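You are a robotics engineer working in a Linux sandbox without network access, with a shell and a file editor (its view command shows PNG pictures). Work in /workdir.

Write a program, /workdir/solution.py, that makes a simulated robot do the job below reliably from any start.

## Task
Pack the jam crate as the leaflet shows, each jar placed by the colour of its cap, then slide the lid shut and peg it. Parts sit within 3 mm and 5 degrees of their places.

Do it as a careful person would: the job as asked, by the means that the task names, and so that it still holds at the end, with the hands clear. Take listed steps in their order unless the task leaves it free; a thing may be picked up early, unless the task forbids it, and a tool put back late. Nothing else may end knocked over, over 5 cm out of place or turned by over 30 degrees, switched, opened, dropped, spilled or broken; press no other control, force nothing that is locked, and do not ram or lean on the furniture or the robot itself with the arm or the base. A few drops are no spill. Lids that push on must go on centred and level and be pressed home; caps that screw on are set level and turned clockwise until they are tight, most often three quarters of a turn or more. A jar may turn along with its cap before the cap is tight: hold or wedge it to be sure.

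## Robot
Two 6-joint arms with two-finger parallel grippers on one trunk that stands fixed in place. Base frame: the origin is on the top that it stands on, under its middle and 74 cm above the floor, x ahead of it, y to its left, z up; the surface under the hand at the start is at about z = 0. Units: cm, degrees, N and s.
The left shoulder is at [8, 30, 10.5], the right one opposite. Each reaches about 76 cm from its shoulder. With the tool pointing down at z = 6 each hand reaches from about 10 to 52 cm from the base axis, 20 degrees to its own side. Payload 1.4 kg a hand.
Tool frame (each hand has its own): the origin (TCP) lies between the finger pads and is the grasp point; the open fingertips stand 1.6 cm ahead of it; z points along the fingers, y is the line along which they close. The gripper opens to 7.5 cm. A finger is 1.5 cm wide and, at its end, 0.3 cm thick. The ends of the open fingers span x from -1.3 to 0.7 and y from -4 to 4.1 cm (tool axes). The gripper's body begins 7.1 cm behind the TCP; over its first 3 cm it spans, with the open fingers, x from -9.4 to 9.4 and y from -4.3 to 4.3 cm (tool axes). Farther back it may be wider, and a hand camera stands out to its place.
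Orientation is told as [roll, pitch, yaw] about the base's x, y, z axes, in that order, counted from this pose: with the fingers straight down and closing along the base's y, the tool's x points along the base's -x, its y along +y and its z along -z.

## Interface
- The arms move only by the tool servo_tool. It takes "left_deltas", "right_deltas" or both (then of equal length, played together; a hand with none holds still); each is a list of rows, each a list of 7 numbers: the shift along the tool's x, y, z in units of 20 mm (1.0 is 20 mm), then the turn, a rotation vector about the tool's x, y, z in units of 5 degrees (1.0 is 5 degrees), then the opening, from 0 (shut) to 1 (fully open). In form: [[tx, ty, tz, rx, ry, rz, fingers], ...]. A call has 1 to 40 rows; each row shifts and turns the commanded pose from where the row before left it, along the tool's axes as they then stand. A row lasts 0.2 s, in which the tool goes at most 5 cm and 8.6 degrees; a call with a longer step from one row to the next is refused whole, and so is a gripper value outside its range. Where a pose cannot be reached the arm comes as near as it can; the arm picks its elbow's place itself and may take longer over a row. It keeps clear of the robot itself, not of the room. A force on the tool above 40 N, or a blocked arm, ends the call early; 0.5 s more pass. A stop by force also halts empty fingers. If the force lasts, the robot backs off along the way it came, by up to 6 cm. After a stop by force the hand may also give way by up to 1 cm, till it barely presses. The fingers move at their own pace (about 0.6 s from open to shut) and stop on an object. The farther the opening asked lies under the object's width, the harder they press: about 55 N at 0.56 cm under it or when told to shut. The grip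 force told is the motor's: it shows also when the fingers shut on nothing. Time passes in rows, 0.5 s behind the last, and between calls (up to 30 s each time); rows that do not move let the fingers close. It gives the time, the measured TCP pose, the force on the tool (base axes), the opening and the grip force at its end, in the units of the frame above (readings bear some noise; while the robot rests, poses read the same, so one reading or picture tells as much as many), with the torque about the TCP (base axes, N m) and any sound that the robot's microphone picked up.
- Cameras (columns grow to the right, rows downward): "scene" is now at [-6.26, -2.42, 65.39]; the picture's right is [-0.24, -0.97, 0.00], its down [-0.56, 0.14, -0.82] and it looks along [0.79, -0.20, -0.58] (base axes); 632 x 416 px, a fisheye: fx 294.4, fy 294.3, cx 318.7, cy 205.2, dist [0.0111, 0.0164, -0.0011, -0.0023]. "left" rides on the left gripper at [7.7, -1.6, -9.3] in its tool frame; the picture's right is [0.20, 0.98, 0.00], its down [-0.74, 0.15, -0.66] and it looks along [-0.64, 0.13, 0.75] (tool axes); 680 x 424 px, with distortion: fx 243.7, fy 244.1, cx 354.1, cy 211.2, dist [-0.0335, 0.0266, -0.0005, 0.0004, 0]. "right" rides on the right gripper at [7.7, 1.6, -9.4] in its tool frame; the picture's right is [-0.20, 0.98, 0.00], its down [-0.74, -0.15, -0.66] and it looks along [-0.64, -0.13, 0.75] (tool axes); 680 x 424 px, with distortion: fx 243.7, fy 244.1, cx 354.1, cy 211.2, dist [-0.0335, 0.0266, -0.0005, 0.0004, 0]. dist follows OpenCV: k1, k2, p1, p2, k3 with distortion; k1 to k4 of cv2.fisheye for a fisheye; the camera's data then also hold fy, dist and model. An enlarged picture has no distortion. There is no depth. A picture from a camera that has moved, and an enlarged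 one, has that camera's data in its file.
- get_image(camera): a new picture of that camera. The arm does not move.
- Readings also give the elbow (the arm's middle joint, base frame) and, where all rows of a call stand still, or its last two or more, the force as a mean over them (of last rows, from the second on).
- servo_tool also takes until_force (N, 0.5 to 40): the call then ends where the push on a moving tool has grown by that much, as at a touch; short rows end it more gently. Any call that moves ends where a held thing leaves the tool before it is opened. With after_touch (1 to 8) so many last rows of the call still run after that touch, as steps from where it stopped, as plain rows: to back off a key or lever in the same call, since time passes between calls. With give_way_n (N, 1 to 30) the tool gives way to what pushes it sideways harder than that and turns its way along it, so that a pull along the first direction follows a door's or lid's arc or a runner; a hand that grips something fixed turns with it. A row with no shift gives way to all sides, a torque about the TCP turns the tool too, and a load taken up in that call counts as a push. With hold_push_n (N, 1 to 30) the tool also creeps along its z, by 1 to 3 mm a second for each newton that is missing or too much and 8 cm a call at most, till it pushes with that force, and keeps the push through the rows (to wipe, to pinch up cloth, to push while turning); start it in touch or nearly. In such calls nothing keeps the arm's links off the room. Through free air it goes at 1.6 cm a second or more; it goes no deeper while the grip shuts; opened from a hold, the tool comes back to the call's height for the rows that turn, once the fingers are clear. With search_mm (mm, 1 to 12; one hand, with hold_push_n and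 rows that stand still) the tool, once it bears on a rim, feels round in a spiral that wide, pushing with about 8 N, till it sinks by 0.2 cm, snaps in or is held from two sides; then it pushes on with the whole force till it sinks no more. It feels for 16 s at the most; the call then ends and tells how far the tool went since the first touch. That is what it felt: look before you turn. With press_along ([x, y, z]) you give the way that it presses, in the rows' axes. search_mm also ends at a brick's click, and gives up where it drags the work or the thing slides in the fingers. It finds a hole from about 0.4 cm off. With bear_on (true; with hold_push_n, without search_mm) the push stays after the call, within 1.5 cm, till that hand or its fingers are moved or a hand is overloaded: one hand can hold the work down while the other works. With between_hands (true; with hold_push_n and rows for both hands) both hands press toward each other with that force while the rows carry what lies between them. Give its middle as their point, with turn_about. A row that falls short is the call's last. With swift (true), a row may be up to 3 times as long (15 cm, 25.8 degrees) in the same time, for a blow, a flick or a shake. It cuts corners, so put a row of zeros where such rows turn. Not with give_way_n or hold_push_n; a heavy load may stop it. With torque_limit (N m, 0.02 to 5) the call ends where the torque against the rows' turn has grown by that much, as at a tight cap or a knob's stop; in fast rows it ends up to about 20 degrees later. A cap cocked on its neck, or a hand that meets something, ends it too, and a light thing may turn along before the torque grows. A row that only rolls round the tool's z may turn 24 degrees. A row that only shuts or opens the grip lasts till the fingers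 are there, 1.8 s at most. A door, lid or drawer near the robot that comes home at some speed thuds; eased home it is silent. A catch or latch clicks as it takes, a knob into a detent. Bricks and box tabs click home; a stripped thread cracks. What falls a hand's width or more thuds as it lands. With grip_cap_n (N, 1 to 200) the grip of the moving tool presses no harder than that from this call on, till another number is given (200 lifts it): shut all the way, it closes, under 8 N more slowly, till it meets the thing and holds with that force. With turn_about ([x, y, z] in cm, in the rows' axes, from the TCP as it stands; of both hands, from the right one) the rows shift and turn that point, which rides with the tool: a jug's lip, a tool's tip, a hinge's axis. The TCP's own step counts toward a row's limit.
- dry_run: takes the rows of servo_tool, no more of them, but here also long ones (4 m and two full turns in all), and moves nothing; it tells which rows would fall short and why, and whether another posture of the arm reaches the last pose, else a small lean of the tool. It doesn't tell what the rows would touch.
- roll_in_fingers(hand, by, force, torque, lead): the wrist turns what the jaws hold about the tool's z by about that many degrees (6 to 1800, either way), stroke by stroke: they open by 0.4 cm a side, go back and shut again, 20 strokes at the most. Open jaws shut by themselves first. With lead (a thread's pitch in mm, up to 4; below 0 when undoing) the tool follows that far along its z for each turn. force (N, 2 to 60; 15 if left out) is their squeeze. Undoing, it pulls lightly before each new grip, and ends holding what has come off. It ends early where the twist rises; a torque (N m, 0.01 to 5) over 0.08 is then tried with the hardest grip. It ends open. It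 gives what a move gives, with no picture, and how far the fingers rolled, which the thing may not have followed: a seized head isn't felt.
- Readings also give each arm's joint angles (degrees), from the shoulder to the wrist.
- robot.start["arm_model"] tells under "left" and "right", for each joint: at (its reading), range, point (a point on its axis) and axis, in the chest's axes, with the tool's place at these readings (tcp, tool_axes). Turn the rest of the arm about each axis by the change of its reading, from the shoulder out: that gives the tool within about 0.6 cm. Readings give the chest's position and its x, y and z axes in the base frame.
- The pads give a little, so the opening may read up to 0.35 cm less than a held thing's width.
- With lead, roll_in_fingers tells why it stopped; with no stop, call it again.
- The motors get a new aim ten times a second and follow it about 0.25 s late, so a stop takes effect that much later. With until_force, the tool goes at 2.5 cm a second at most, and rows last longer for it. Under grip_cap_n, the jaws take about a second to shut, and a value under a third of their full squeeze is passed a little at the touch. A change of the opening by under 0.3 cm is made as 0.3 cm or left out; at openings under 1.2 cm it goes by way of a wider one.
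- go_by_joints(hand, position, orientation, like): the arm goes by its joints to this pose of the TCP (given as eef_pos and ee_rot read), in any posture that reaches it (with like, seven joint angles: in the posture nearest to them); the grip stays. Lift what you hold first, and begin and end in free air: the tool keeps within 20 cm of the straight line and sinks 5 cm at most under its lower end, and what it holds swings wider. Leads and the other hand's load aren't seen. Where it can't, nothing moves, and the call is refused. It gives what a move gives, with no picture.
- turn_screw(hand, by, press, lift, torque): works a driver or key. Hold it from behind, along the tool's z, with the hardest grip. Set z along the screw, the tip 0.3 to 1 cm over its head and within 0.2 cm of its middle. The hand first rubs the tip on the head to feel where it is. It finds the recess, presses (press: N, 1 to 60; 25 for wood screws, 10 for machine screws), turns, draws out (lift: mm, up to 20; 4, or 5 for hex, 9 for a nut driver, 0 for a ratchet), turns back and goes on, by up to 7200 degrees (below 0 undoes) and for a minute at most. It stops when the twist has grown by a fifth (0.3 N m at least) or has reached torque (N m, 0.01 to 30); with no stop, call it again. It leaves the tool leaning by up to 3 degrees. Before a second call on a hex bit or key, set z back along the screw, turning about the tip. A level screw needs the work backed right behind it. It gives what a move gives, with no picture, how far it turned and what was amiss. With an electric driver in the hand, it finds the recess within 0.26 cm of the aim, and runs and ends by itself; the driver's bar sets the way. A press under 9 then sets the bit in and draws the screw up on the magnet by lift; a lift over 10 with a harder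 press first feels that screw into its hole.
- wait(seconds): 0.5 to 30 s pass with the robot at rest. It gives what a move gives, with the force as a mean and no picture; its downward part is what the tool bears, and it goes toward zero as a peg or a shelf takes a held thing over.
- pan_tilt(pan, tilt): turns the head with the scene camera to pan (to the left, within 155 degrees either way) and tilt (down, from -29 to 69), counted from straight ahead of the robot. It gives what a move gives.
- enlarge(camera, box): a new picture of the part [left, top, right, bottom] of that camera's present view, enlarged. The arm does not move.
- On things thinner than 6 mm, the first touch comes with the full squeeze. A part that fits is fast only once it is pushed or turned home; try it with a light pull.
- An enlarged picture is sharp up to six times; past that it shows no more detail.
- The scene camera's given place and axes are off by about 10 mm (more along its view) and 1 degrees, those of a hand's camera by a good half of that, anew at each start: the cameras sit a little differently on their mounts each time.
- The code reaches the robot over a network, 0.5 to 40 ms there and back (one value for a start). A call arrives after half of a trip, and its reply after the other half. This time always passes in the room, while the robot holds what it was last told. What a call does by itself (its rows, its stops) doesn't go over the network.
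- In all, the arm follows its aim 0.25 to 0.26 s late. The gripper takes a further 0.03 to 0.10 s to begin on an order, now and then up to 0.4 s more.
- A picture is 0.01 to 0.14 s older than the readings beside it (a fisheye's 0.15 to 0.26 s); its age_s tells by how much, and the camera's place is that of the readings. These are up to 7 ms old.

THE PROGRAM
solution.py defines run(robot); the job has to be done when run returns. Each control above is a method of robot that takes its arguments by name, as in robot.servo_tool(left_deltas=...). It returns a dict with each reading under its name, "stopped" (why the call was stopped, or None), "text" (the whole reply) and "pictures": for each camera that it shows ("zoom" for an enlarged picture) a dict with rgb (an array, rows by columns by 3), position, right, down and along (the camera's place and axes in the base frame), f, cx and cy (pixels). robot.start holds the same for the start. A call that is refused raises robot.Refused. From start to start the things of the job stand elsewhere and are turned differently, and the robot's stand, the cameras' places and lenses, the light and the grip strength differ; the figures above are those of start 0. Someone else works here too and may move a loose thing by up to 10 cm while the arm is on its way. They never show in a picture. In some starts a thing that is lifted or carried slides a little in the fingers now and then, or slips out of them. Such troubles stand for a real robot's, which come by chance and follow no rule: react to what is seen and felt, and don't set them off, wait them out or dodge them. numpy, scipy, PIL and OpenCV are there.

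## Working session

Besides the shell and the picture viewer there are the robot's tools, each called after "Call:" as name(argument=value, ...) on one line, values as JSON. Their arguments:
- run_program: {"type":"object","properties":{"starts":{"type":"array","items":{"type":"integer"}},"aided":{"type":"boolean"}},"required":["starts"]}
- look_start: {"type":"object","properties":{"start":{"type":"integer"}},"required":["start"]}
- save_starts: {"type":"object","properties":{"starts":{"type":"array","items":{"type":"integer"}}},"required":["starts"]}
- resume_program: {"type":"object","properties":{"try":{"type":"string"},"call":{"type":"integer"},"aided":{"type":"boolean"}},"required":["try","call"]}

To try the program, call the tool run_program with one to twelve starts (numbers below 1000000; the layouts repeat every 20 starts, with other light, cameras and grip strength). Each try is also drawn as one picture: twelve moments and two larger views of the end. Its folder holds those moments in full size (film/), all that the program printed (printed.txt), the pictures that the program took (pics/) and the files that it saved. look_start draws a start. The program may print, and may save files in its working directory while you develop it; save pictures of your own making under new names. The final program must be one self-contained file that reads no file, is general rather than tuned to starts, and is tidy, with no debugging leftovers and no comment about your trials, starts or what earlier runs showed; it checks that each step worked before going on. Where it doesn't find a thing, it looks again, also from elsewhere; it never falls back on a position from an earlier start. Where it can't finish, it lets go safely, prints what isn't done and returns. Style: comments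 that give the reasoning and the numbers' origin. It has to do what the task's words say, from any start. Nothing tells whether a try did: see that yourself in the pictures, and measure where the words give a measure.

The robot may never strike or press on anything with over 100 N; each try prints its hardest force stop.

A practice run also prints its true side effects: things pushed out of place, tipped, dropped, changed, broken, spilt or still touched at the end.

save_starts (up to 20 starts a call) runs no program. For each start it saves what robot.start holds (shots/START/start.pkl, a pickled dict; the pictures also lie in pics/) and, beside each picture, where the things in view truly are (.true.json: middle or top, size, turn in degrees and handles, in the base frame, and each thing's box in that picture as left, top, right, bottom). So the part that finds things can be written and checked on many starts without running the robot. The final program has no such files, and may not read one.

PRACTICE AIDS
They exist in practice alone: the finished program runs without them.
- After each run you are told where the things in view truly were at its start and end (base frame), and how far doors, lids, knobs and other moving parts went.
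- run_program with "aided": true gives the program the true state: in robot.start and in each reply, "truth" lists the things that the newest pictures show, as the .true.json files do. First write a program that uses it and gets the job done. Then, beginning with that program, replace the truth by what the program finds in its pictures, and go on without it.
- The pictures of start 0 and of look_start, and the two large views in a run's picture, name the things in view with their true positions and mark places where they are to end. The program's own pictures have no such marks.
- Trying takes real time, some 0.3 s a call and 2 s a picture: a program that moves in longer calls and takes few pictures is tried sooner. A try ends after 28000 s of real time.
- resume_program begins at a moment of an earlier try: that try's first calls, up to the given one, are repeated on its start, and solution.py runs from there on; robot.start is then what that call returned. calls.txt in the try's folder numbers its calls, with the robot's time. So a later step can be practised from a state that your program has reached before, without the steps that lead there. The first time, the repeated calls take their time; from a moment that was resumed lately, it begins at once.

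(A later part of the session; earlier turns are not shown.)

```bash
cd /workdir && wc -l src/*.py && cat src/a_geom.py src/b_vision.py
```

```text
   59 src/a_geom.py
  275 src/b_vision.py
   70 src/c_kin.py
  136 src/d_shapes.py
  155 src/e_belief.py
  200 src/f_arm.py
   77 src/g_find.py
  305 src/h_job.py
  263 src/i_steps.py
   65 src/j_run.py
 1605 total
from itertools import product

import cv2
import numpy as np
from scipy.spatial import ConvexHull
from scipy.spatial.transform import Rotation

# ---------------------------------------------------------------- poses
# A pose is a 4 x 4 matrix; lengths are in cm and angles in degrees throughout.


def pose(position=(0, 0, 0), rotation=None):
    T = np.eye(4)
    T[:3, 3] = position
    if rotation is not None:
        T[:3, :3] = rotation
    return T


def turn(vector):
    """The rotation matrix of a rotation vector."""
    return cv2.Rodrigues(np.radians(np.asarray(vector, float)))[0]


def turn_of(rotation):
    return np.degrees(Rotation.from_matrix(rotation[:3, :3]).as_rotvec())


def nudge(six):
    """The pose of a shift (first three numbers) and a rotation vector (last three)."""
    return pose(six[:3], turn(six[3:6]))


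def six_of(T):
    return np.r_[T[:3, 3], turn_of(T)]


def flat(x, y, z=0.0, yaw=0.0):
    return pose((x, y, z), turn((0, 0, yaw)))


def inverse(T):
    return pose(-T[:3, :3].T @ T[:3, 3], T[:3, :3].T)


def carry(T, points):
    return np.asarray(points, float) @ T[:3, :3].T + T[:3, 3]


def yaw_of(T):
    return float(np.degrees(np.arctan2(T[1, 0], T[0, 0])))


def wrap(angle, period=360.0):
    return (angle + period / 2) % period - period / 2


def length(vector):
    return float(np.linalg.norm(vector))


# ---------------------------------------------------------------- pictures and edge fitting


class Picture:
    """One picture with its lens and the camera's pose as the robot tells it."""

    def __init__(self, data):
        self.rgb = np.ascontiguousarray(data["rgb"][:, :, :3])
        axes = np.array([data["right"], data["down"], data["along"]], float).T
        self.told = pose(data["position"], Rotation.from_matrix(axes).as_matrix())
        self.focus = np.array([data["f"], data.get("fy", data["f"])], float)
        self.centre = np.array([data["cx"], data["cy"]], float)
        self.fisheye = data.get("model") == "fisheye"
        self.dist = np.r_[np.array(data.get("dist", []), float), np.zeros(5)][:5]
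        self.size = np.array(self.rgb.shape[1::-1])
        # Logarithms make an edge in the shade count as much as one in the light.
        self.tone = np.log(cv2.GaussianBlur(self.rgb.astype(np.float32), (0, 0), 0.7) + 20.0)
        self.distances = None

    def pixels(self, points):
        """Where points, given in the camera's axes, show."""
        z = np.maximum(points[..., 2], 1e-3)
        x, y = points[..., 0] / z, points[..., 1] / z
        r2 = x * x + y * y
        k = self.dist
        if self.fisheye:
            r = np.sqrt(r2) + 1e-9
            a = np.arctan(r)
            gain = a * (1 + k[0] * a**2 + k[1] * a**4 + k[2] * a**6 + k[3] * a**8) / r
            bent = np.stack([x * gain, y * gain], -1)
        else:
            near = np.minimum(r2, 4.0)
            gain = 1 + k[0] * near + k[1] * near**2 + k[4] * near**3
            bent = np.stack([x * gain + 2 * k[2] * x * y + k[3] * (r2 + 2 * x * x),
                             y * gain + 2 * k[3] * x * y + k[2] * (r2 + 2 * y * y)], -1)
        return bent * self.focus + self.centre

    def rays(self, pixels):
        lens = np.array([[self.focus[0], 0, self.centre[0]], [0, self.focus[1], self.centre[1]], [0, 0, 1]])
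        pixels = np.asarray(pixels, float).reshape(-1, 1, 2)
        if self.fisheye:
            plain = cv2.fisheye.undistortPoints(pixels, lens, self.dist[:4])
        else:
            plain = cv2.undistortPoints(pixels, lens, self.dist)
        return np.c_[plain.reshape(-1, 2), np.ones(len(pixels))]

    def shows(self, pixels, margin=3):
        return np.all((pixels > margin) & (pixels < self.size - 1 - margin), axis=-1)

    def sample(self, pixels, layer=None):
        layer = self.tone if layer is None else layer
        grid = pixels.astype(np.float32).reshape(pixels.shape[0], -1, 2)
        values = cv2.remap(layer, grid, None, cv2.INTER_LINEAR, borderMode=cv2.BORDER_REPLICATE)
        return values.reshape(pixels.shape[:-1] + layer.shape[2:])


def hull(corners):
    """A convex solid as the planes of its faces: rows [normal, offset], below 0 inside."""
    return np.unique(ConvexHull(np.asarray(corners, float)).equations.round(5), axis=0)


class Shape:
    """A rigid thing: lines that show as edges, and convex solids that hide what lies behind them.

    drums are upright cylinders (radius, foot, top) about the z axis, whose flanks show as edges too.
    """

    def __init__(self, lines, solids=(), drums=()):
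        self.lines = [np.array(line, float) for line in lines]
        self.solids = [np.array(corners, float) for corners in solids]
        self.drums = list(drums)
        faces = [hull(corners) for corners in self.solids]
        most = max([len(f) for f in faces], default=1)
        self.faces = np.array([np.resize(f, (most, 4)) for f in faces]).reshape(-1, most, 4)
        self.corners = np.vstack(self.solids)
        self.dots = self.dotted(self.lines)

    @staticmethod
    def dotted(lines):
        """Points 0.4 mm apart along the lines, with their directions and the number of their line."""
        dots = []
        for number, line in enumerate(lines):
            for a, b in zip(line, line[1:]):
                count = max(1, int(length(b - a) / 0.04))
                points = a + np.outer((np.arange(count) + 0.5) / count, b - a)
                dots.append(np.c_[points, np.tile([*(b - a) / length(b - a), number], (count, 1))])
        return np.vstack(dots) if dots else np.zeros((0, 7))

    def flanks(self, eye):
        lines = []
        for radius, foot, top in self.drums:
            if length(eye[:2]) > 1.05 * radius:
                for sign in (1, -1):
                    angle = np.arctan2(eye[1], eye[0]) + sign * np.arccos(radius / length(eye[:2]))
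                    lines.append(np.array([(radius * np.cos(angle), radius * np.sin(angle), z) for z in (foot, top)]))
        return self.dotted(lines) + [0, 0, 0, 0, 0, 0, len(self.lines)]

    def hides(self, eye, points, margin):
        """Which points lie behind the solids, grown by margin, as seen from eye."""
        if len(self.faces) == 0 or len(points) == 0:
            return np.zeros(len(points), bool)
        room = margin - self.faces[..., 3] - self.faces[..., :3] @ eye
        rate = np.tensordot(points - eye, self.faces[..., :3], (1, 2)) + 1e-12
        meet = room / rate
        enter, leave = np.where(rate < 0, meet, -np.inf).max(-1), np.where(rate > 0, meet, np.inf).min(-1)
        return ((enter < leave) & (enter < 1) & (leave > 0)).any(1)

    def samples(self, picture, T, spacing, screens=()):
        """Points about spacing px apart on the edges that show, with their directions and line numbers.

        screens are other things that may stand in front, as (shape, pose in the camera, margin).
        """
        eye = inverse(T)[:3, 3]
        dots = np.vstack([self.dots, self.flanks(eye)])
        seen = carry(T, dots[:, :3])
        pixels = picture.pixels(seen)
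        step = np.linalg.norm(np.diff(pixels, axis=0, prepend=pixels[:1]), axis=1)
        step[np.diff(dots[:, 6], prepend=-1) != 0] = 0
        cell = np.cumsum(np.minimum(step, spacing)) // spacing
        keep = (np.diff(cell, prepend=0) > 0) & (seen[:, 2] > 1.5) & picture.shows(pixels)
        keep[keep] = ~self.hides(eye, dots[keep, :3], -0.02)
        for shape, S, margin in screens:
            back = inverse(S)
            keep[keep] = ~shape.hides(back[:3, 3], carry(back, seen[keep]), margin)
        return dots[keep, :3], dots[keep, 3:6], dots[keep, 6].astype(int)


def outline(picture, T, points, directions):
    """The pixels of edge points and the edges' unit normals there."""
    pixels = picture.pixels(carry(T, points))
    along = picture.pixels(carry(T, points + 0.02 * directions)) - pixels
    along /= np.linalg.norm(along, axis=-1, keepdims=True) + 1e-9
    return pixels, np.stack([-along[..., 1], along[..., 0]], -1)


def crossings(picture, pixels, normals, reach):
    """The edges met within reach px along each normal: their offsets and strengths (0 where none)."""
    steps = np.arange(-np.ceil(reach) - 2, np.ceil(reach) + 2.1, 0.5)
    along = np.stack([normals[:, 1], -normals[:, 0]], -1)
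    line = pixels[:, None] + steps[None, :, None] * normals[:, None]
    # Five lines side by side average out the grain and weaken edges that run another way.
    profile = sum(picture.sample(line + side * along[:, None]) for side in (-3, -1.5, 0, 1.5, 3)) / 5
    slope = np.sqrt(((profile[:, 2:] - profile[:, :-2]) ** 2).mean(-1))
    before, here, after = slope[:, :-2], slope[:, 1:-1], slope[:, 2:]
    peak = (here > before) & (here >= after) & (here > FAINT_EDGE) & picture.shows(line[:, 2:-2], 1)
    offsets = steps[2:-2] + 0.25 * (before - after) / np.minimum(before - 2 * here + after, -1e-9) * peak
    return offsets, here * peak


FAINT_EDGE = 0.012  # change of log brightness per px: about twice the cameras' grain after averaging
CLEAR_EDGE = 0.05


class Sight:
    """One shape in one picture; place(x) gives its pose in the camera for the unknowns x."""

    def __init__(self, picture, shape, place, screens=None, spacing=5.0):
        self.picture, self.shape, self.place, self.spacing = picture, shape, place, spacing
        self.screens = screens or (lambda x: ())

    def samples(self, x, spacing=None):
        return self.shape.samples(self.picture, self.place(x), spacing or self.spacing, self.screens(x))


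def refine(sights, x, spread, reaches=(8, 5, 3, 2), mean=None):
    """Pull the shapes' edges onto the pictures' edges. spread is the covariance of x about mean.

    Returns x, its covariance, and for each sight the share of its edge points that found an edge
    and how many there were.
    """
    x = np.array(x, float)
    mean = np.zeros(len(x)) if mean is None else mean
    prior = np.linalg.inv(spread)
    stiffness, support = prior, []
    for reach in reaches:
        found, support = [], []
        for sight in sights:
            points, directions, number = sight.samples(x)
            if len(points) == 0:
                support.append((0.0, 0))
                continue
            pixels, normals = outline(sight.picture, sight.place(x), points, directions)
            slopes = np.stack([((sight.picture.pixels(carry(sight.place(x + 1e-3 * e), points)) - pixels)
                                * normals).sum(1) / 1e-3 for e in np.eye(len(x))], 1)
            offsets, strengths = crossings(sight.picture, pixels, normals, reach)
            # The points of one edge share its error (bevel, shadow), so long edges are weighted down.
            weight = 1 / np.sqrt(1 + np.bincount(number)[number] / 4)
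            found.append((slopes, offsets, np.minimum(strengths / CLEAR_EDGE, 1.5), weight))
            support.append(len(found) - 1)
        move = np.zeros(len(x))
        hits = []
        for width in (0.6 * reach, 0.45 * reach, 0.35 * reach, 0.35 * reach):
            stiffness, pull, hits = prior.copy(), prior @ (mean - x), []
            for slopes, offsets, strengths, weight in found:
                off = offsets - (slopes @ move)[:, None]
                liking = strengths * np.exp(-0.5 * (off / width) ** 2)
                best = liking.argmax(1)
                rows = np.arange(len(best))
                trust = weight * np.minimum(liking[rows, best], 1) / max(0.5, 0.5 * width) ** 2
                stiffness += slopes.T @ (slopes * trust[:, None])
                pull += slopes.T @ (trust * offsets[rows, best])
                hits.append((float(np.minimum(2 * liking[rows, best], 1).mean()), len(best)))
            move = np.linalg.solve(stiffness, pull)
        x += move
        support = [s if isinstance(s, tuple) else hits[s] for s in support]
    return x, np.linalg.inv(stiffness), support


def edge_distances(picture):
    """For each of 12 edge directions, how many px it is to the nearest such edge."""
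    if picture.distances is None:
        dx = cv2.Sobel(picture.tone, cv2.CV_32F, 1, 0, scale=1 / 8)
        dy = cv2.Sobel(picture.tone, cv2.CV_32F, 0, 1, scale=1 / 8)
        strongest = (dx * dx + dy * dy).argmax(-1)[..., None]
        dx, dy = (cv2.GaussianBlur(np.take_along_axis(d, strongest, -1)[..., 0], (0, 0), 0.7) for d in (dx, dy))
        lines = cv2.Canny((dx * 2000).astype(np.int16), (dy * 2000).astype(np.int16),
                          2000 * 1.3 * FAINT_EDGE, 2000 * 2.5 * FAINT_EDGE, L2gradient=True) > 0
        angle = np.degrees(np.arctan2(dy, dx))
        picture.distances = np.stack([
            cv2.distanceTransform((~(lines & (np.abs(wrap(angle - 15 * k, 180)) < 14))).astype(np.uint8),
                                  cv2.DIST_L2, 3) for k in range(12)])
    return picture.distances


def nearness(picture, points, normals, width):
    """How well edge points (camera axes, guesses by points) lie on edges of their direction, from 0 to 1."""
    way = np.round(np.degrees(np.arctan2(normals[:, 1], normals[:, 0])) / 15).astype(int) % 12
    pixels = picture.pixels(points)
    at = np.clip(pixels + 0.5, 0, picture.size - 1).astype(int)
    near = 1 / (1 + (edge_distances(picture)[way, at[..., 1], at[..., 0]] / width) ** 2)
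    return np.where(picture.shows(pixels), near, 0.3).mean(-1)


def search(sight, spread, tries=3000, keep=6, mean=None, seed=0):
    """Find a shape whose place is known only roughly: sift random guesses, then refine the best few."""
    random = np.random.default_rng(seed)
    mean = np.zeros(len(spread)) if mean is None else mean
    root = np.linalg.cholesky(spread)
    picture = sight.picture
    points, directions, _ = sight.samples(mean, 6)
    if len(points) < 8:
        return mean, spread, (0.0, 0)
    thin = slice(None, None, 1 + len(points) // 130)
    points, directions = points[thin], directions[thin]
    # The pose is linear enough in the unknowns to shift the points by their slopes.
    middle = carry(sight.place(mean), points)
    slopes = np.stack([(carry(sight.place(mean + 1e-2 * e), points) - middle) / 1e-2 for e in root.T])
    _, normals = outline(picture, sight.place(mean), points, directions)
    base = picture.pixels(middle)
    wobble = np.sqrt(sum((((picture.pixels(middle + 0.1 * s) - base) * normals).sum(1) / 0.1) ** 2 for s in slopes))
    wobble = max(float(np.median(wobble)), 2.0)

    def scores(guesses, width):
        return nearness(picture, middle + np.tensordot(guesses, slopes, 1), normals, width) - 0.002 * (guesses**2).sum(1)

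    guesses = 1.2 * random.standard_normal((tries, len(mean)))
    width = max(wobble / 3, 2.0)
    guesses = guesses[np.argsort(-scores(guesses, width))[:60]]
    for stride in (0.5, 0.4, 0.3, 0.22, 0.16, 0.12, 0.09, 0.06, 0.04):
        width = max(0.6 * stride * wobble, 1.5)
        offspring = guesses[:, None] + stride * random.standard_normal((len(guesses), 40, len(mean))) * \
            random.uniform(0.2, 1, (len(guesses), 40, 1))
        offspring[:, 0] = guesses
        marks = scores(offspring.reshape(-1, len(mean)), width).reshape(len(guesses), -1)
        guesses = offspring[np.arange(len(guesses)), marks.argmax(1)]
        guesses = guesses[np.argsort(-marks.max(1))[:max(keep, int(0.78 * len(guesses)))]]
    results = []
    for guess in guesses[:keep]:
        x, covariance, (support,) = refine([sight], mean + root @ guess, spread, (7, 5, 3, 2), mean)
        oddness = (x - mean) @ np.linalg.solve(spread, x - mean)
        results.append((support[0] * min(1, support[1] / (0.7 * len(points) * thin.step)) - 0.002 * oddness,
                        x, covariance, support))
    return max(results, key=lambda result: result[0])[1:]
```

```bash
cd /workdir && cat src/c_kin.py src/d_shapes.py src/e_belief.py
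```

```text
# ---------------------------------------------------------------- arm geometry

DOWN = np.diag([-1.0, 1.0, -1.0])  # the tool's axes when it points straight down


def tool_pose(position, heading=0.0, lean=0.0):
    """The tool pointing down, turned by heading, its fingers swung forward (away from its camera) by lean."""
    return pose(position, turn((0, 0, heading)) @ turn((0, -lean, 0)) @ DOWN)


class Chain:
    """One arm's joints, from robot.start["arm_model"]."""

    def __init__(self, start, side):
        model = start["arm_model"][side]
        self.real = [i for i, axis in enumerate(model["axis"]) if length(axis) > 0.5]
        chest = pose(start["chest position"], np.array(start["chest axes"], float).T)
        self.rest = np.array(model["at"], float)[self.real]
        self.limits = np.array(model["range"], float)[self.real]
        self.points = carry(chest, np.array(model["point"])[self.real])
        axes = np.array(model["axis"], float)[self.real] @ chest[:3, :3].T
        self.axes = axes / np.linalg.norm(axes, axis=1, keepdims=True)
        self.tool = chest @ pose(model["tcp"], Rotation.from_matrix(np.array(model["tool_axes"]).T).as_matrix())
        self.foot = self.points[0, :2]

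    def forward(self, angles):
        """The tool's pose, and each joint's axis and a point on it."""
        T, axes, points = np.eye(4), [], []
        for axis, point, change in zip(self.axes, self.points, angles - self.rest):
            axes.append(T[:3, :3] @ axis)
            points.append(carry(T, point))
            rotation = turn(axis * change)
            T = T @ pose(point - rotation @ point, rotation)
        return T @ self.tool, np.array(axes), np.array(points)

    def levers(self, angles, point):
        """Each joint's lever, in units of 10 cm, for a weight at this point of the tool."""
        T, axes, points = self.forward(angles)
        reach = carry(T, point) - points
        return (axes[:, 1] * reach[:, 0] - axes[:, 0] * reach[:, 1]) / 10

    def solve(self, T, guess=None):
        """Joint angles for a pose, or None. A turn of one degree counts like 0.3 cm."""
        angles = (self.rest if guess is None else guess).copy()
        for _ in range(80):
            now, axes, points = self.forward(angles)
            miss = np.r_[T[:3, 3] - now[:3, 3], 0.3 * turn_of(T @ inverse(now))]
            if length(miss) < 1e-3:
                return angles
            slopes = np.vstack([np.radians(np.cross(axes, now[:3, 3] - points).T), 0.3 * axes.T])
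            step = np.linalg.solve(slopes.T @ slopes + 1e-5 * np.eye(6), slopes.T @ miss)
            angles += step * min(1, 20 / np.abs(step).max())
        return None

    def seed(self, T):
        """A first guess at the joint angles for a pose with the tool about down."""
        bearing = self.bearing(T[:3, 3])
        heading = np.degrees(np.arctan2(T[1, 1], T[0, 1])) - 90
        mirror = np.sign(self.axes[0, 2])
        return np.array([mirror * bearing, *self.rest[1:5], mirror * wrap(bearing - heading)])

    def room(self, angles):
        """Degrees left to the nearest joint limit."""
        return float(np.minimum(angles - self.limits[:, 0], self.limits[:, 1] - angles).min())

    def bearing(self, point):
        """The direction from the arm's foot to a point."""
        return float(np.degrees(np.arctan2(point[1] - self.foot[1], point[0] - self.foot[0])))


# ---------------------------------------------------------------- the things' shapes
# The sizes are measured on the parts. Each thing's origin is the middle of its foot.


def block(x0, x1, y0, y1, z0, z1):
    return [(x, y, z) for x in (x0, x1) for y in (y0, y1) for z in (z0, z1)]


def sides(corners):
    return list(zip(corners, corners[1:] + corners[:1]))


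def rectangle(x0, x1, y0, y1, z):
    return [(x0, y0, z), (x1, y0, z), (x1, y1, z), (x0, y1, z)]


def block_edges(x0, x1, y0, y1, z0, z1):
    foot, top = rectangle(x0, x1, y0, y1, z0), rectangle(x0, x1, y0, y1, z1)
    return sides(foot) + sides(top) + list(zip(foot, top))


def ring(radius, z, x=0.0, count=32):
    return [(x + radius * np.cos(a), radius * np.sin(a), z) for a in np.linspace(0, 2 * np.pi, count + 1)]


def drum(radius, foot, top):
    return ring(radius, foot, count=12) + ring(radius, top, count=12)


# The crate's +x end is the open one: its wall stops at the sill, under the lips that form the lid's groove.
CRATE_X, CRATE_Y, RIM = 10.5, 7.05, 8.97
INNER_X, INNER_Y, FLOOR = 9.1, 6.06, 0.6
SILL, LIP = 7.83, 8.45
GUIDE_TOP = 5.0
PEG_X = 9.8
CELL_X, CELL_Y, NOTCH_X = 6.1, 3.05, 3.05
DIVIDER_TALL, DIVIDER_THICK = 5.2, 0.3
LID_X, LID_Y, LID_THICK, LID_HOLE_X = 9.75, 6.4, 0.5, 9.05
HANDLE = (0.33, 5.27, -0.76, 0.76, LID_THICK, 2.25)
JAR_RADIUS, JAR_TALL, CAP_RADIUS, CAP_FOOT = 2.7, 6.8, 2.5, 5.6
PEG_TALL, PEG_RADIUS, HEAD_RADIUS, HEAD_FOOT = 3.7, 0.4, 0.8, 2.1
TRAY_FLOOR = 0.4


def crate_shape():
    X, Y, x, y = CRATE_X, CRATE_Y, INNER_X, INNER_Y
    lines = sides(rectangle(-X, X, -Y, Y, 0)) + sides(rectangle(-x, x, -y, y, FLOOR)) + [ring(0.45, SILL, PEG_X)]
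    lines += [((-X, -Y, RIM), (-X, Y, RIM)), ((-x, -y, RIM), (-x, y, RIM)),
              ((X, -y, SILL), (X, y, SILL)), ((x, -y, SILL), (x, y, SILL))]
    for s in (1, -1):
        lines += [((-X, s * Y, RIM), (X, s * Y, RIM)), ((-x, s * y, RIM), (X, s * y, RIM)),
                  ((X, s * y, RIM), (X, s * Y, RIM)), ((-x, s * y, LIP), (X, s * y, LIP)),
                  ((-x, s * y, SILL), (x, s * y, SILL))]
        lines += [((end * X, s * Y, 0), (end * X, s * Y, RIM)) for end in (1, -1)]
        lines += [((end * x, s * y, FLOOR), (end * x, s * y, SILL)) for end in (1, -1)]
    return Shape(lines, [block(-X, X, -Y, Y, 0, FLOOR), block(-X, X, y, Y, 0, RIM), block(-X, X, -Y, -y, 0, RIM),
                         block(-X, -x, -Y, Y, 0, RIM), block(x, X, -Y, Y, 0, SILL)])


def divider_shape(half, cuts, cut_foot, cut_top):
    """A plate in the x-z plane with cuts 0.4 wide, whose mouths flare to 1.0."""
    t, tall, lines = DIVIDER_THICK / 2, DIVIDER_TALL, []
    for y in (t, -t):
        for z in (0, tall):
            open_here = cuts if z in (cut_foot, cut_top) else ()
            stops = [0.35 - half] + [x + s for x in open_here for s in (-0.5, 0.5)] + [half - 0.35]
            lines += [((a, y, z), (b, y, z)) for a, b in zip(stops[::2], stops[1::2])]
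        lines += [((x, y, 0.35), (x, y, tall - 0.35)) for x in (half, -half)]
        lines += [((x + s, y, cut_foot + 0.3), (x + s, y, cut_top - 0.3)) for x in cuts for s in (0.16, -0.16)]
    return Shape(lines, [block(-half, half, -t, t, 0, tall)])


def lid_shape():
    """The nose, at -x, is narrowed by 0.4 a side over 0.8."""
    def edge(z):
        return [(LID_X, LID_Y, z), (0.8 - LID_X, LID_Y, z), (-LID_X, LID_Y - 0.4, z),
                (-LID_X, 0.4 - LID_Y, z), (0.8 - LID_X, -LID_Y, z), (LID_X, -LID_Y, z)]
    return Shape(sides(edge(0)) + sides(edge(LID_THICK)) + block_edges(*HANDLE) + [ring(0.45, LID_THICK, LID_HOLE_X)],
                 [edge(0) + edge(LID_THICK), block(*HANDLE)])


def jar_shape():
    """Its edges are rounded, and they show about 0.3 mm wider than they are."""
    glass, cap, top = JAR_RADIUS + 0.03, CAP_RADIUS + 0.02, JAR_TALL - 0.16
    return Shape([ring(cap, top), ring(2.1, JAR_TALL), ring(cap, CAP_FOOT + 0.04), ring(glass, 0.35)],
                 [drum(glass, 0.05, 4.8), drum(cap, 4.8, top)], [(glass, 0.35, 4.6), (cap, CAP_FOOT, top)])


def peg_shape():
    drums = [(PEG_RADIUS, 0.3, HEAD_FOOT), (HEAD_RADIUS, HEAD_FOOT, PEG_TALL - 0.3)]
    return Shape([ring(HEAD_RADIUS, PEG_TALL - 0.3), ring(0.5, PEG_TALL), ring(HEAD_RADIUS, HEAD_FOOT),
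                  ring(PEG_RADIUS, 0.1)], [drum(*drums[0]), drum(*drums[1]) + ring(0.5, PEG_TALL, count=12)], drums)


def finger_shape(gap):
    """Both fingers in the tool's frame: wedges, straight on the camera's side and flaring on the far one."""
    lines, solids = [], [block(-9.4, 2.0, -7, 7, -14, -7.1)]
    for s in (1, -1):
        far = [(x, s * (gap / 2 + 0.045 * (1.6 - z)), z)
               for x, z in ((-0.36, 1.6), (-1.49, 0.6), (-2.55, -0.6), (-3.77, -2.1), (-4.95, -3.5))]
        near = [(0.7 + 0.008 * (1.6 - z), s * (gap / 2 + thick), z)
                for thick, z in ((0.276, 1.6), (0.457, 0.6), (0.648, -0.6), (0.896, -1.5), (1.312, -2.5), (1.8, -3.7))]
        tip = (0.7, s * gap / 2, 1.6)
        lines += list(zip(far, far[1:])) + list(zip(near, near[1:])) + [(tip, far[0]), (tip, near[0])]
        root = [(x, s * (gap / 2 + y), -7.1) for x in (0.8, -8.5) for y in (0.2, 3.2)]
        for part in (near[:4] + far[:4], near[3:] + far[3:] + root):
            solids.append(part + [(x, s * gap / 2, z) for x, _, z in part if x > 0] +
                          [(x, y + 0.25 * s, z) for x, y, z in part if x < 0])
    return Shape(lines, solids)


def limb_shape(joints, radius):
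    """An arm, roughly, as far as it hides things: a bar from each of these points to the next."""
    cube = np.array(block(*[-radius, radius] * 3)) * 0.7
    ball = np.vstack([cube, np.eye(3) * radius, -np.eye(3) * radius])
    return Shape([], [np.vstack([a + ball, b + ball]) for a, b in zip(joints, joints[1:])])


def tray_shape(x, y, tall):
    """The straight parts of a tray's rim; its corners are rounded over 2 cm."""
    lines = []
    z = tall - 0.1
    for inset in (0, 0.4):
        lines += [((2 - x, s * (y - inset), z), (x - 2, s * (y - inset), z)) for s in (1, -1)]
        lines += [((s * (x - inset), 2 - y, z), (s * (x - inset), y - 2, z)) for s in (1, -1)]
    return Shape(lines, [block(-x, x, -y, y, 0, TRAY_FLOOR), block(-x, x, y - 0.4, y, 0, tall - 0.1),
                         block(-x, x, -y, 0.4 - y, 0, tall - 0.1), block(x - 0.4, x, -y, y, 0, tall - 0.1),
                         block(-x, 0.4 - x, -y, y, 0, tall - 0.1)])


def joined(pieces):
    """One shape from (shape, pose) pairs."""
    return Shape([carry(T, line) for shape, T in pieces for line in shape.lines],
                 [carry(T, solid) for shape, T in pieces for solid in shape.solids])


# ---------------------------------------------------------------- what the robot believes


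class Belief:
    """One Kalman filter over all small errors: those of the cameras, of the arms and of the things' poses.

    The readings are some degrees off, so every picture also serves to calibrate the arm that took it.
    """

    def __init__(self):
        self.x, self.spread = np.zeros(0), np.zeros((0, 0))

    def add(self, sigmas):
        part = len(self.x) + np.arange(len(sigmas))
        self.x, self.spread = np.pad(self.x, (0, len(part))), np.pad(self.spread, (0, len(part)))
        self.fade(part, 0.0, sigmas)
        return part

    def fade(self, part, keep, sigmas):
        """Forget all but the share keep of what is known about these unknowns."""
        self.x[part] *= keep
        self.spread[part] *= keep
        self.spread[:, part] *= keep
        self.loosen(part, np.sqrt(1 - keep**2) * np.asarray(sigmas, float))

    def loosen(self, part, sigmas):
        self.spread[part, part] += np.square(sigmas)

    def slopes(self, function, parts):
        here = function(self.x)
        slopes = np.zeros((len(here), len(self.x)))
        for i in np.unique(parts):
            x = self.x.copy()
            x[i] += 0.01
            slopes[:, i] = (function(x) - here) / 0.01
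        return slopes

    def learn(self, slopes, stiffness, pull):
        """Take in a measurement in information form, which may leave some directions unmeasured."""
        link = self.spread @ slopes.T
        gain = link @ np.linalg.inv(np.eye(len(pull)) + stiffness @ slopes @ link)
        self.x = self.x + gain @ pull
        self.spread = self.spread - gain @ stiffness @ link.T
        self.spread = (self.spread + self.spread.T) / 2

    def assume(self, function, parts, sigmas):
        """Take in that function(x) is zero within sigmas."""
        stiffness = np.diag(1 / np.square(sigmas))
        self.learn(self.slopes(function, parts), stiffness, -stiffness @ function(self.x))


class Frame:
    """A pose that is known up to a small error and rides on a parent (None: on the table)."""

    def __init__(self, belief, parent=None, rest=None, sigmas=(0,) * 6):
        self.belief, self.parent, self.rest = belief, parent, rest
        self.own = belief.add(sigmas)

    @property
    def parts(self):
        return self.own if self.parent is None else np.r_[self.own, self.parent.parts]

    @property
    def known(self):
        return self.rest is not None and getattr(self.parent, "known", True)

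    def pose(self, x=None):
        x = self.belief.x if x is None else x
        T = self.rest @ nudge(x[self.own])
        return T if self.parent is None else self.parent.pose(x) @ T

    def seen_from(self, other, x=None):
        return self.pose(x) if other is None else inverse(other.pose(x)) @ self.pose(x)

    def linked(self, other):
        """The pose as seen from the other frame, and how it changes with the unknowns."""
        T = self.seen_from(other)
        back = inverse(T)
        parts = self.parts if other is None else np.r_[self.parts, other.parts]
        return T, self.belief.slopes(lambda x: six_of(back @ self.seen_from(other, x)), parts)

    def put(self, parent, T, sigmas):
        self.parent, self.rest = parent, T
        self.belief.fade(self.own, 0.0, sigmas)

    def loosen(self, sigmas):
        self.belief.loosen(self.own, sigmas)

    def respin(self, angle):
        """Turn the frame of a symmetrical thing about its z."""
        spin = flat(0, 0, 0, angle)
        self.rebase(self.parent, self.seen_from(self.parent) @ spin,
                    np.kron(np.eye(2), spin[:3, :3].T) @ self.linked(self.parent)[1])

    def hang_on(self, parent):
        """Ride on another parent from now on, with all that is known so far."""
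        self.rebase(parent, *self.linked(parent))

    def rebase(self, parent, rest, slopes):
        change = np.eye(len(self.belief.x))
        change[self.own] = slopes
        self.belief.spread = change @ self.belief.spread @ change.T
        self.belief.x[self.own] = 0
        self.parent, self.rest = parent, rest

    def assume(self, other, miss, sigmas):
        """Take in that miss(pose as seen from other) is zero within sigmas."""
        parts = self.parts if other is None else np.r_[self.parts, other.parts]
        self.belief.assume(lambda x: np.array(miss(self.seen_from(other, x)), float), parts, sigmas)


class Thing(Frame):
    """A frame with a shape; roughness tells how many times less exact than usual that shape is."""

    def __init__(self, belief, name, shape, roughness=1.0):
        super().__init__(belief)
        self.name, self.shape, self.roughness = name, shape, roughness


# Bevels and shading shift the edges that a picture shows by about 0.3 mm, however sharp it is.
FIT_FLOOR = np.diag(np.square([0.03, 0.03, 0.03, 0.12, 0.12, 0.12]))


class Fit:
    """A thing's pose in one picture; accept() hands it to the belief.

    leeway (six sigmas) lets the thing have moved; with near it is sought within a few px only.
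    share tells how much of its outline was found, oddness how far that was from what was believed.
    """

    def __init__(self, thing, camera, picture, screens, leeway=(0,) * 6, near=False):
        self.thing, self.leeway = thing, leeway
        T, self.slopes = thing.linked(camera)
        floor = FIT_FLOOR * thing.roughness**2
        self.prior = self.slopes @ thing.belief.spread @ self.slopes.T + np.diag(np.square(leeway)) + floor
        # An outline that shows half a pixel too wide makes a small thing seem nearer.
        eye = inverse(T)[:3, 3] - thing.shape.corners.mean(0)
        blur = np.r_[eye, 0, 0, 0] * (0.03 + 0.5 * length(eye) / picture.focus[0]) / np.ptp(thing.shape.corners, axis=0).max()
        self.floor = floor + np.outer(blur, blur)
        sight = Sight(picture, thing.shape, lambda x: T @ nudge(x), lambda x: screens)
        if near:
            self.shift, self.spread, ((self.share, self.count),) = refine([sight], np.zeros(6), self.prior)
        else:
            self.shift, self.spread, (self.share, self.count) = search(sight, self.prior)
        self.oddness = float(self.shift @ np.linalg.solve(self.prior, self.shift))
        self.pose, self.merit = T @ nudge(self.shift), self.share - 0.004 * self.oddness

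    def accept(self):
        self.thing.loosen(self.leeway)
        sharp = np.linalg.inv(self.spread)
        stiffness = sharp - np.linalg.inv(self.prior)
        blunt = np.linalg.inv(np.eye(6) + stiffness @ self.floor)
        self.thing.belief.learn(self.slopes, blunt @ stiffness, blunt @ sharp @ self.shift)
```

```bash
cd /workdir && cat src/f_arm.py src/g_find.py
```

```text
# ---------------------------------------------------------------- moving an arm

FULL_GAP = 7.5


class Trouble(Exception):
    """A step did not work as planned."""


class Arm:
    """One arm. Its poses are true ones, as far as the belief knows the errors of its readings."""

    # The unexplained rest of the arm's error; it is a new one after some 8 cm of travel.
    SLACK = [0.08] * 3 + [0.15] * 3
    # Sigmas of the arm's foot, of its hand, of the joints' zeros and of their bending; they add up to some degrees.
    ERRORS = [0.6] * 3 + [0.5] * 3 + [0.25] * 3 + [0.2] * 3 + [1.7] * 6 + [0.6] * 6 + SLACK

    def __init__(self, robot, belief, side):
        self.robot, self.belief, self.side = robot, belief, side
        self.chain = Chain(robot.start, side)
        self.parts = belief.add(self.ERRORS)
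        self.base, self.tip, self.offsets, self.sag, self.slack = self.parts.reshape(5, 6)
        # Each joint comes to rest at its aim + bias - friction * direction + give * lever of the load.
        # All three are learnt on the way; the load is counted in jars and the lever in units of 10 cm.
        self.lag = np.array([[0, 0.24, 0], [0.1, 0.55, 0.16], [0, 0.52, 0.13], [0.1, 0.38, 1.2], [0, 0.42, 1.1], [0, 0.33, 0]])
        self.lag_spread = np.array([np.diag([0.25, 0.12, 0.3 * give]) ** 2 for give in self.lag[:, 2]])
        self.angles, self.opening, self.held, self.load = None, 1.0, None, 0.0
        self.read(robot.start)
        self.aim, self.aim_known = self.reading, False
        self.mount = inverse(self.reading) @ Picture(robot.start["pictures"][side]).told
        self.camera = Frame(belief, self, self.mount, [0.35, 0.4, 0.75, 0.2, 0.2, 0.3])
        self.fingers = Thing(belief, "fingers", None)
        self.fingers.put(self, np.eye(4), (0,) * 6)

    def read(self, reply):
        side = self.side
        turned = Rotation.from_euler("xyz", reply[side + "_ee_rot"], degrees=True).as_matrix()
        self.gap = reply[side + "_finger_gap"]
        self.force = np.array(reply[side + "_force"], float)
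        reading = pose(reply[side + "_eef_pos"], turned @ DOWN)
        guess = np.array(reply[side + "_joint angles"], float)[self.chain.real]
        if self.angles is not None:
            way = six_of(inverse(self.reading) @ reading)
            self.belief.fade(self.slack, np.exp(-length(way[:3]) / 8 - length(way[3:]) / 30), self.SLACK)
        angles = self.chain.solve(reading, guess)
        self.reading, self.angles = reading, guess if angles is None else angles

    def pose_at(self, angles, x):
        """The true pose at these readings: the joints are off by constants and bend under the hand's weight."""
        bent = self.chain.forward(angles + x[self.offsets] + x[self.sag] * self.chain.levers(angles, (-3, 0, -14)))[0]
        return nudge(x[self.base]) @ bent @ nudge(x[self.tip] + x[self.slack])

    def pose(self, x=None):
        return self.pose_at(self.angles, self.belief.x if x is None else x)

    def angles_for(self, T, guess=None):
        """The readings at which the tool truly has pose T, or None."""
        angles = self.chain.solve(T, self.chain.seed(T) if guess is None else guess)
        for _ in range(3):
            if angles is None:
                return None
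            wanted = self.chain.forward(angles)[0] @ inverse(self.pose_at(angles, self.belief.x)) @ T
            angles = self.chain.solve(wanted, angles)
        return angles

    def room(self, *poses):
        """The least room on the way through these poses, in degrees to a joint limit; below 0 if out of reach.

        The hand and its camera also have to stay clear of the head's pole and of the arm's own foot.
        """
        angles, least = None, 90.0
        for T in poses:
            angles = self.angles_for(T, angles)
            if angles is None or self.chain.room(angles) < 0:
                return -90.0
            told = self.chain.forward(angles)[0]
            *camera, height = carry(told, (8.5, 0, -9.3))
            gap = min(length(camera) - 5, length(camera - self.chain.foot) - 8 + max(0, height - 20),
                      length(told[:2, 3] - self.chain.foot) - 13)
            least = min(least, self.chain.room(angles), 10 * gap)
        return least

    def eased(self, T, pivot=None, radius=0.0):
        """Pose T, tipped outward about pivot as far as the wrist needs it high up, and raised
        so that nothing within radius of the pivot dips."""
        pivot = T[:3, 3] if pivot is None else pivot
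        bearing = np.radians(self.chain.bearing(T[:3, 3]))
        for tilt in range(0, 36, 2):
            tipped = turn(tilt * np.array([np.sin(bearing), -np.cos(bearing), 0]))
            W = pose(pivot + [0, 0, radius * np.sin(np.radians(tilt))], tipped) @ pose(-pivot) @ T
            if self.room(W) > 2.5:
                return W
        raise Trouble(f"the {self.side} arm does not reach {T[:3, 3].round(1)}")

    def limbs(self):
        """The arm from its shoulder to its hand's camera, in the tool's frame."""
        T, _, points = self.chain.forward(self.angles)
        return limb_shape([*carry(inverse(T), points[1:5]), np.array([-4.4, 0, -13]), np.array([6, 0, -13])], 4.6)

    def look(self):
        return Picture(self.robot.get_image(camera=self.side)["pictures"][self.side])

    def play(self, aims, **options):
        """Send the aims as rows. A call that ends early leaves the true aim unknown."""
        for first in range(0, len(aims), 40):
            rows = []
            for T in aims[first:first + 40]:
                step = six_of(inverse(self.aim) @ T)
                rows.append([*map(float, step[:3] / 2), *map(float, step[3:] / 5), self.opening])
                self.aim = T
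            reply = self.robot.servo_tool(**{self.side + "_deltas": rows}, **options)
            self.read(reply)
            if reply["stopped"] or "out of reach" in reply["text"]:
                self.aim, self.aim_known = self.reading, False
                raise Trouble(f"the {self.side} arm stopped: {reply['stopped'] or 'out of reach'}")

    def pin_aim(self):
        """In free air: set the aim outright, since rows only add to it."""
        if not self.aim_known:
            turned = Rotation.from_matrix(self.reading[:3, :3] @ DOWN).as_euler("xyz", degrees=True)
            self.aim, self.aim_known = self.reading, True
            self.read(self.robot.go_by_joints(hand=self.side, position=self.reading[:3, 3].tolist(),
                                              orientation=turned.tolist()))

    def follow(self, path, learn=False, load=None):
        """Pass through rows of joint angles, each joint aimed ahead by its friction and its give.

        A new load is taken up or handed over within the first three rows.
        """
        aims, ways, last = [], np.zeros(6), self.angles
        old, self.load = self.load, self.load if load is None else load
        for row, angles in enumerate(path):
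            # A joint that has under 0.12 degrees to go is better left sticking where it is.
            moves = np.abs(angles - last) > 0.12
            ways, last = np.where(moves, np.sign(angles - last), ways), np.where(moves, angles, last)
            borne = self.load + (old - self.load) * max(0, 1 - (row + 1) / min(3, len(path)))
            causes = np.c_[np.ones(6), -ways, borne * self.chain.levers(angles, (0, 0, 3.5))]
            aimed = np.clip(angles - (self.lag * causes).sum(1), *(self.chain.limits + [0.3, -0.3]).T)
            aims += between(aims[-1] if aims else self.aim, self.chain.forward(aimed)[0], 4.8, 8.3)
        travel = np.abs(path[-1] - self.angles)
        self.play(aims)
        if learn and self.aim_known:
            self.learn_lag(self.angles - aimed, causes, travel)

    def learn_lag(self, lags, causes, travel):
        """A Kalman filter for each joint; its landings scatter by 0.17 degrees."""
        for j, slope in enumerate(causes):
            self.lag_spread[j, 0, 0] += 0.03**2 + (0.004 * min(travel.max(), 30)) ** 2
            miss = lags[j] - slope @ self.lag[j]
            if travel[j] > 0.8 and abs(miss) < 1.5:
                gain = self.lag_spread[j] @ slope / (slope @ self.lag_spread[j] @ slope + 0.17**2)
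                self.lag[j] += gain * miss
                self.lag_spread[j] -= np.outer(gain, slope @ self.lag_spread[j])

    def path_to(self, poses, angles=None):
        path, angles = [], self.angles if angles is None else angles
        for T in poses:
            angles = self.angles_for(T, angles)
            if angles is None or self.chain.room(angles) < -1.0:
                raise Trouble(f"the {self.side} arm does not reach {T[:3, 3].round(1)}")
            path.append(angles)
        return path

    def go(self, *poses, pace=1.5, learn=True, load=None):
        """Move along straight lines, pace cm a row."""
        stops = [self.pose(), *poses]
        way = [T for a, b in zip(stops, stops[1:]) for T in between(a, b, pace, 3 * pace)]
        self.follow(self.path_to(way), learn, load)

    def settle(self, T, tolerance, radius=3.0):
        """Try for a pose till it is met within tolerance; the joints stick and jump by about 1 mm."""
        for _ in range(4):
            miss = six_of(inverse(self.pose()) @ T)
            if length(np.r_[miss[:3], radius * np.radians(miss[3:]) / 2]) < tolerance:
                return
            self.go(T)

    def swing(self, T, pace=3.0):
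        """Move far in free air. Going by the joints stays within their limits, which a straight line may not."""
        self.pin_aim()
        goal = self.angles_for(T)
        if goal is None or self.chain.room(goal) < -1.0:
            raise Trouble(f"the {self.side} arm does not reach {T[:3, 3].round(1)}")
        poses = [self.chain.forward(self.angles + share * (goal - self.angles))[0] for share in np.linspace(0, 1, 6)]
        count = 1 + sum(len(between(a, b, pace / 5, pace / 2.2)) for a, b in zip(poses, poses[1:])) * 3 // 10
        shares = (1 - np.cos(np.linspace(0, np.pi, count + 1)[1:])) / 2
        self.follow([self.angles + share * (goal - self.angles) for share in shares], learn=True)

    def set_gap(self, gap, **options):
        self.opening = float(np.clip(gap / FULL_GAP, 0, 1))
        self.play([self.aim], **options)


def between(A, B, stride, swing):
    """Poses on the straight way from A to B, at most stride cm and swing degrees apart."""
    shift, spin = B[:3, 3] - A[:3, 3], turn_of(inverse(A) @ B)
    count = max(1, int(np.ceil(max(length(shift) / stride, length(spin) / swing))))
    return [pose(A[:3, 3] + shift * k / count, A[:3, :3] @ turn(spin * k / count)) for k in range(1, count + 1)]


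# ---------------------------------------------------------------- finding things from the head


class Head:
    def __init__(self, robot, belief):
        self.robot = robot
        self.mount = Frame(belief, None, np.eye(4), [0.8, 0.8, 2.0, 0.8, 0.8, 0.8])
        self.camera = Frame(belief, self.mount, np.eye(4))
        self.wide = None

    def turn_to(self, pan, tilt):
        self.robot.pan_tilt(pan=pan, tilt=tilt)
        self.robot.wait(seconds=0.5)
        self.wide = Picture(self.robot.get_image(camera="scene")["pictures"]["scene"])
        self.mount.rest = self.wide.told

    def look(self, centre, radius):
        """An enlarged picture of all that stands within radius of a place on the table."""
        around = np.array(ring(radius, 0) + ring(0.8 * radius, 9)) + [centre[0], centre[1], 0]
        pixels = self.wide.pixels(carry(inverse(self.wide.told), around))
        half = min(np.ptp(pixels, axis=0).max(), self.wide.size.min() - 2) / 2
        middle = np.clip((pixels.min(0) + pixels.max(0)) / 2, half, self.wide.size - 1 - half)
        box = [int(v) for v in (*(middle - half), *(middle + half))]
        picture = Picture(self.robot.enlarge(camera="scene", box=box)["pictures"]["zoom"])
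        # Each enlargement has a small error of its own, which stands for the lens.
        self.camera.put(self.mount, np.eye(4), [0.03, 0.03, 0.15, 0.06, 0.06, 0.06])
        return picture


def sweep(picture, camera, shape, poses, area, count, paint=None):
    """The likeliest places of a shape in an area (x from, to, y from, to), best first.

    poses are its possible ones at the origin. paint is a layer of the picture, from 0 to 1,
    and points of the shape that should fall on it.
    """
    back, found = inverse(camera), []
    # Within a tile of 12 cm the same edges stay in view; steps of 0.6 cm are about 3 px.
    steps = np.arange(-6, 6.1, 0.6)
    shifts = np.array([(x, y, 0) for x in steps for y in steps])
    slides = (shifts @ back[:3, :3].T)[:, None]
    middles = [np.linspace(low + 6, high - 6, max(1, int(np.ceil((high - low) / 12))))
               for low, high in (area[:2], area[2:])]
    for x, y, rest in product(*middles, poses):
        T = back @ flat(x, y) @ rest
        points, directions, _ = shape.samples(picture, T, 3)
        if len(points) < 12:
            continue
        thin = slice(None, None, 1 + len(points) // 110)
        _, normals = outline(picture, T, points[thin], directions[thin])
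        marks = nearness(picture, carry(T, points[thin]) + slides, normals, 2.5)
        if paint is not None:
            marks += 0.4 * picture.sample(picture.pixels(carry(T, paint[1]) + slides), paint[0]).mean(1)
        grid = marks.reshape(len(steps), -1).astype(np.float32)
        peaks = np.flatnonzero((grid == cv2.dilate(grid, np.ones((3, 3)))).ravel())
        found += [(marks[i], pose(shifts[i]) @ flat(x, y) @ rest) for i in peaks[np.argsort(-marks[peaks])[:4]]]
    best = []
    for _, T in sorted(found, key=lambda entry: -entry[0]):
        if all(length(T[:3, 3] - B[:3, 3]) > 1.5 or length(turn_of(inverse(B) @ T)) > 12 for B in best):
            best.append(T)
            if len(best) == count:
                break
    return best


# The caps' hues in degrees, and the part of a cap that shows its colour.
CAP_HUES = {"red": 4, "orange": 29, "yellow": 47, "green": 121, "blue": 218, "purple": 275}
CAP_DISC = np.array([point for radius in (0.5, 1.2, 1.8) for point in ring(radius, JAR_TALL, count=12)])


def coloured(picture, colour):
    """A layer that is 1 where a pixel is vivid and nearer to this cap's hue than to any other's."""
    hue, vivid, _ = cv2.split(cv2.cvtColor(picture.rgb.astype(np.float32) / 255, cv2.COLOR_RGB2HSV))
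    gaps = {name: np.abs(wrap(hue - middle)) for name, middle in CAP_HUES.items()}
    own = gaps[colour] <= np.minimum(np.min(list(gaps.values()), axis=0), 35)
    return (own * np.clip((vivid - 0.25) / 0.2, 0, 1)).astype(np.float32)
```

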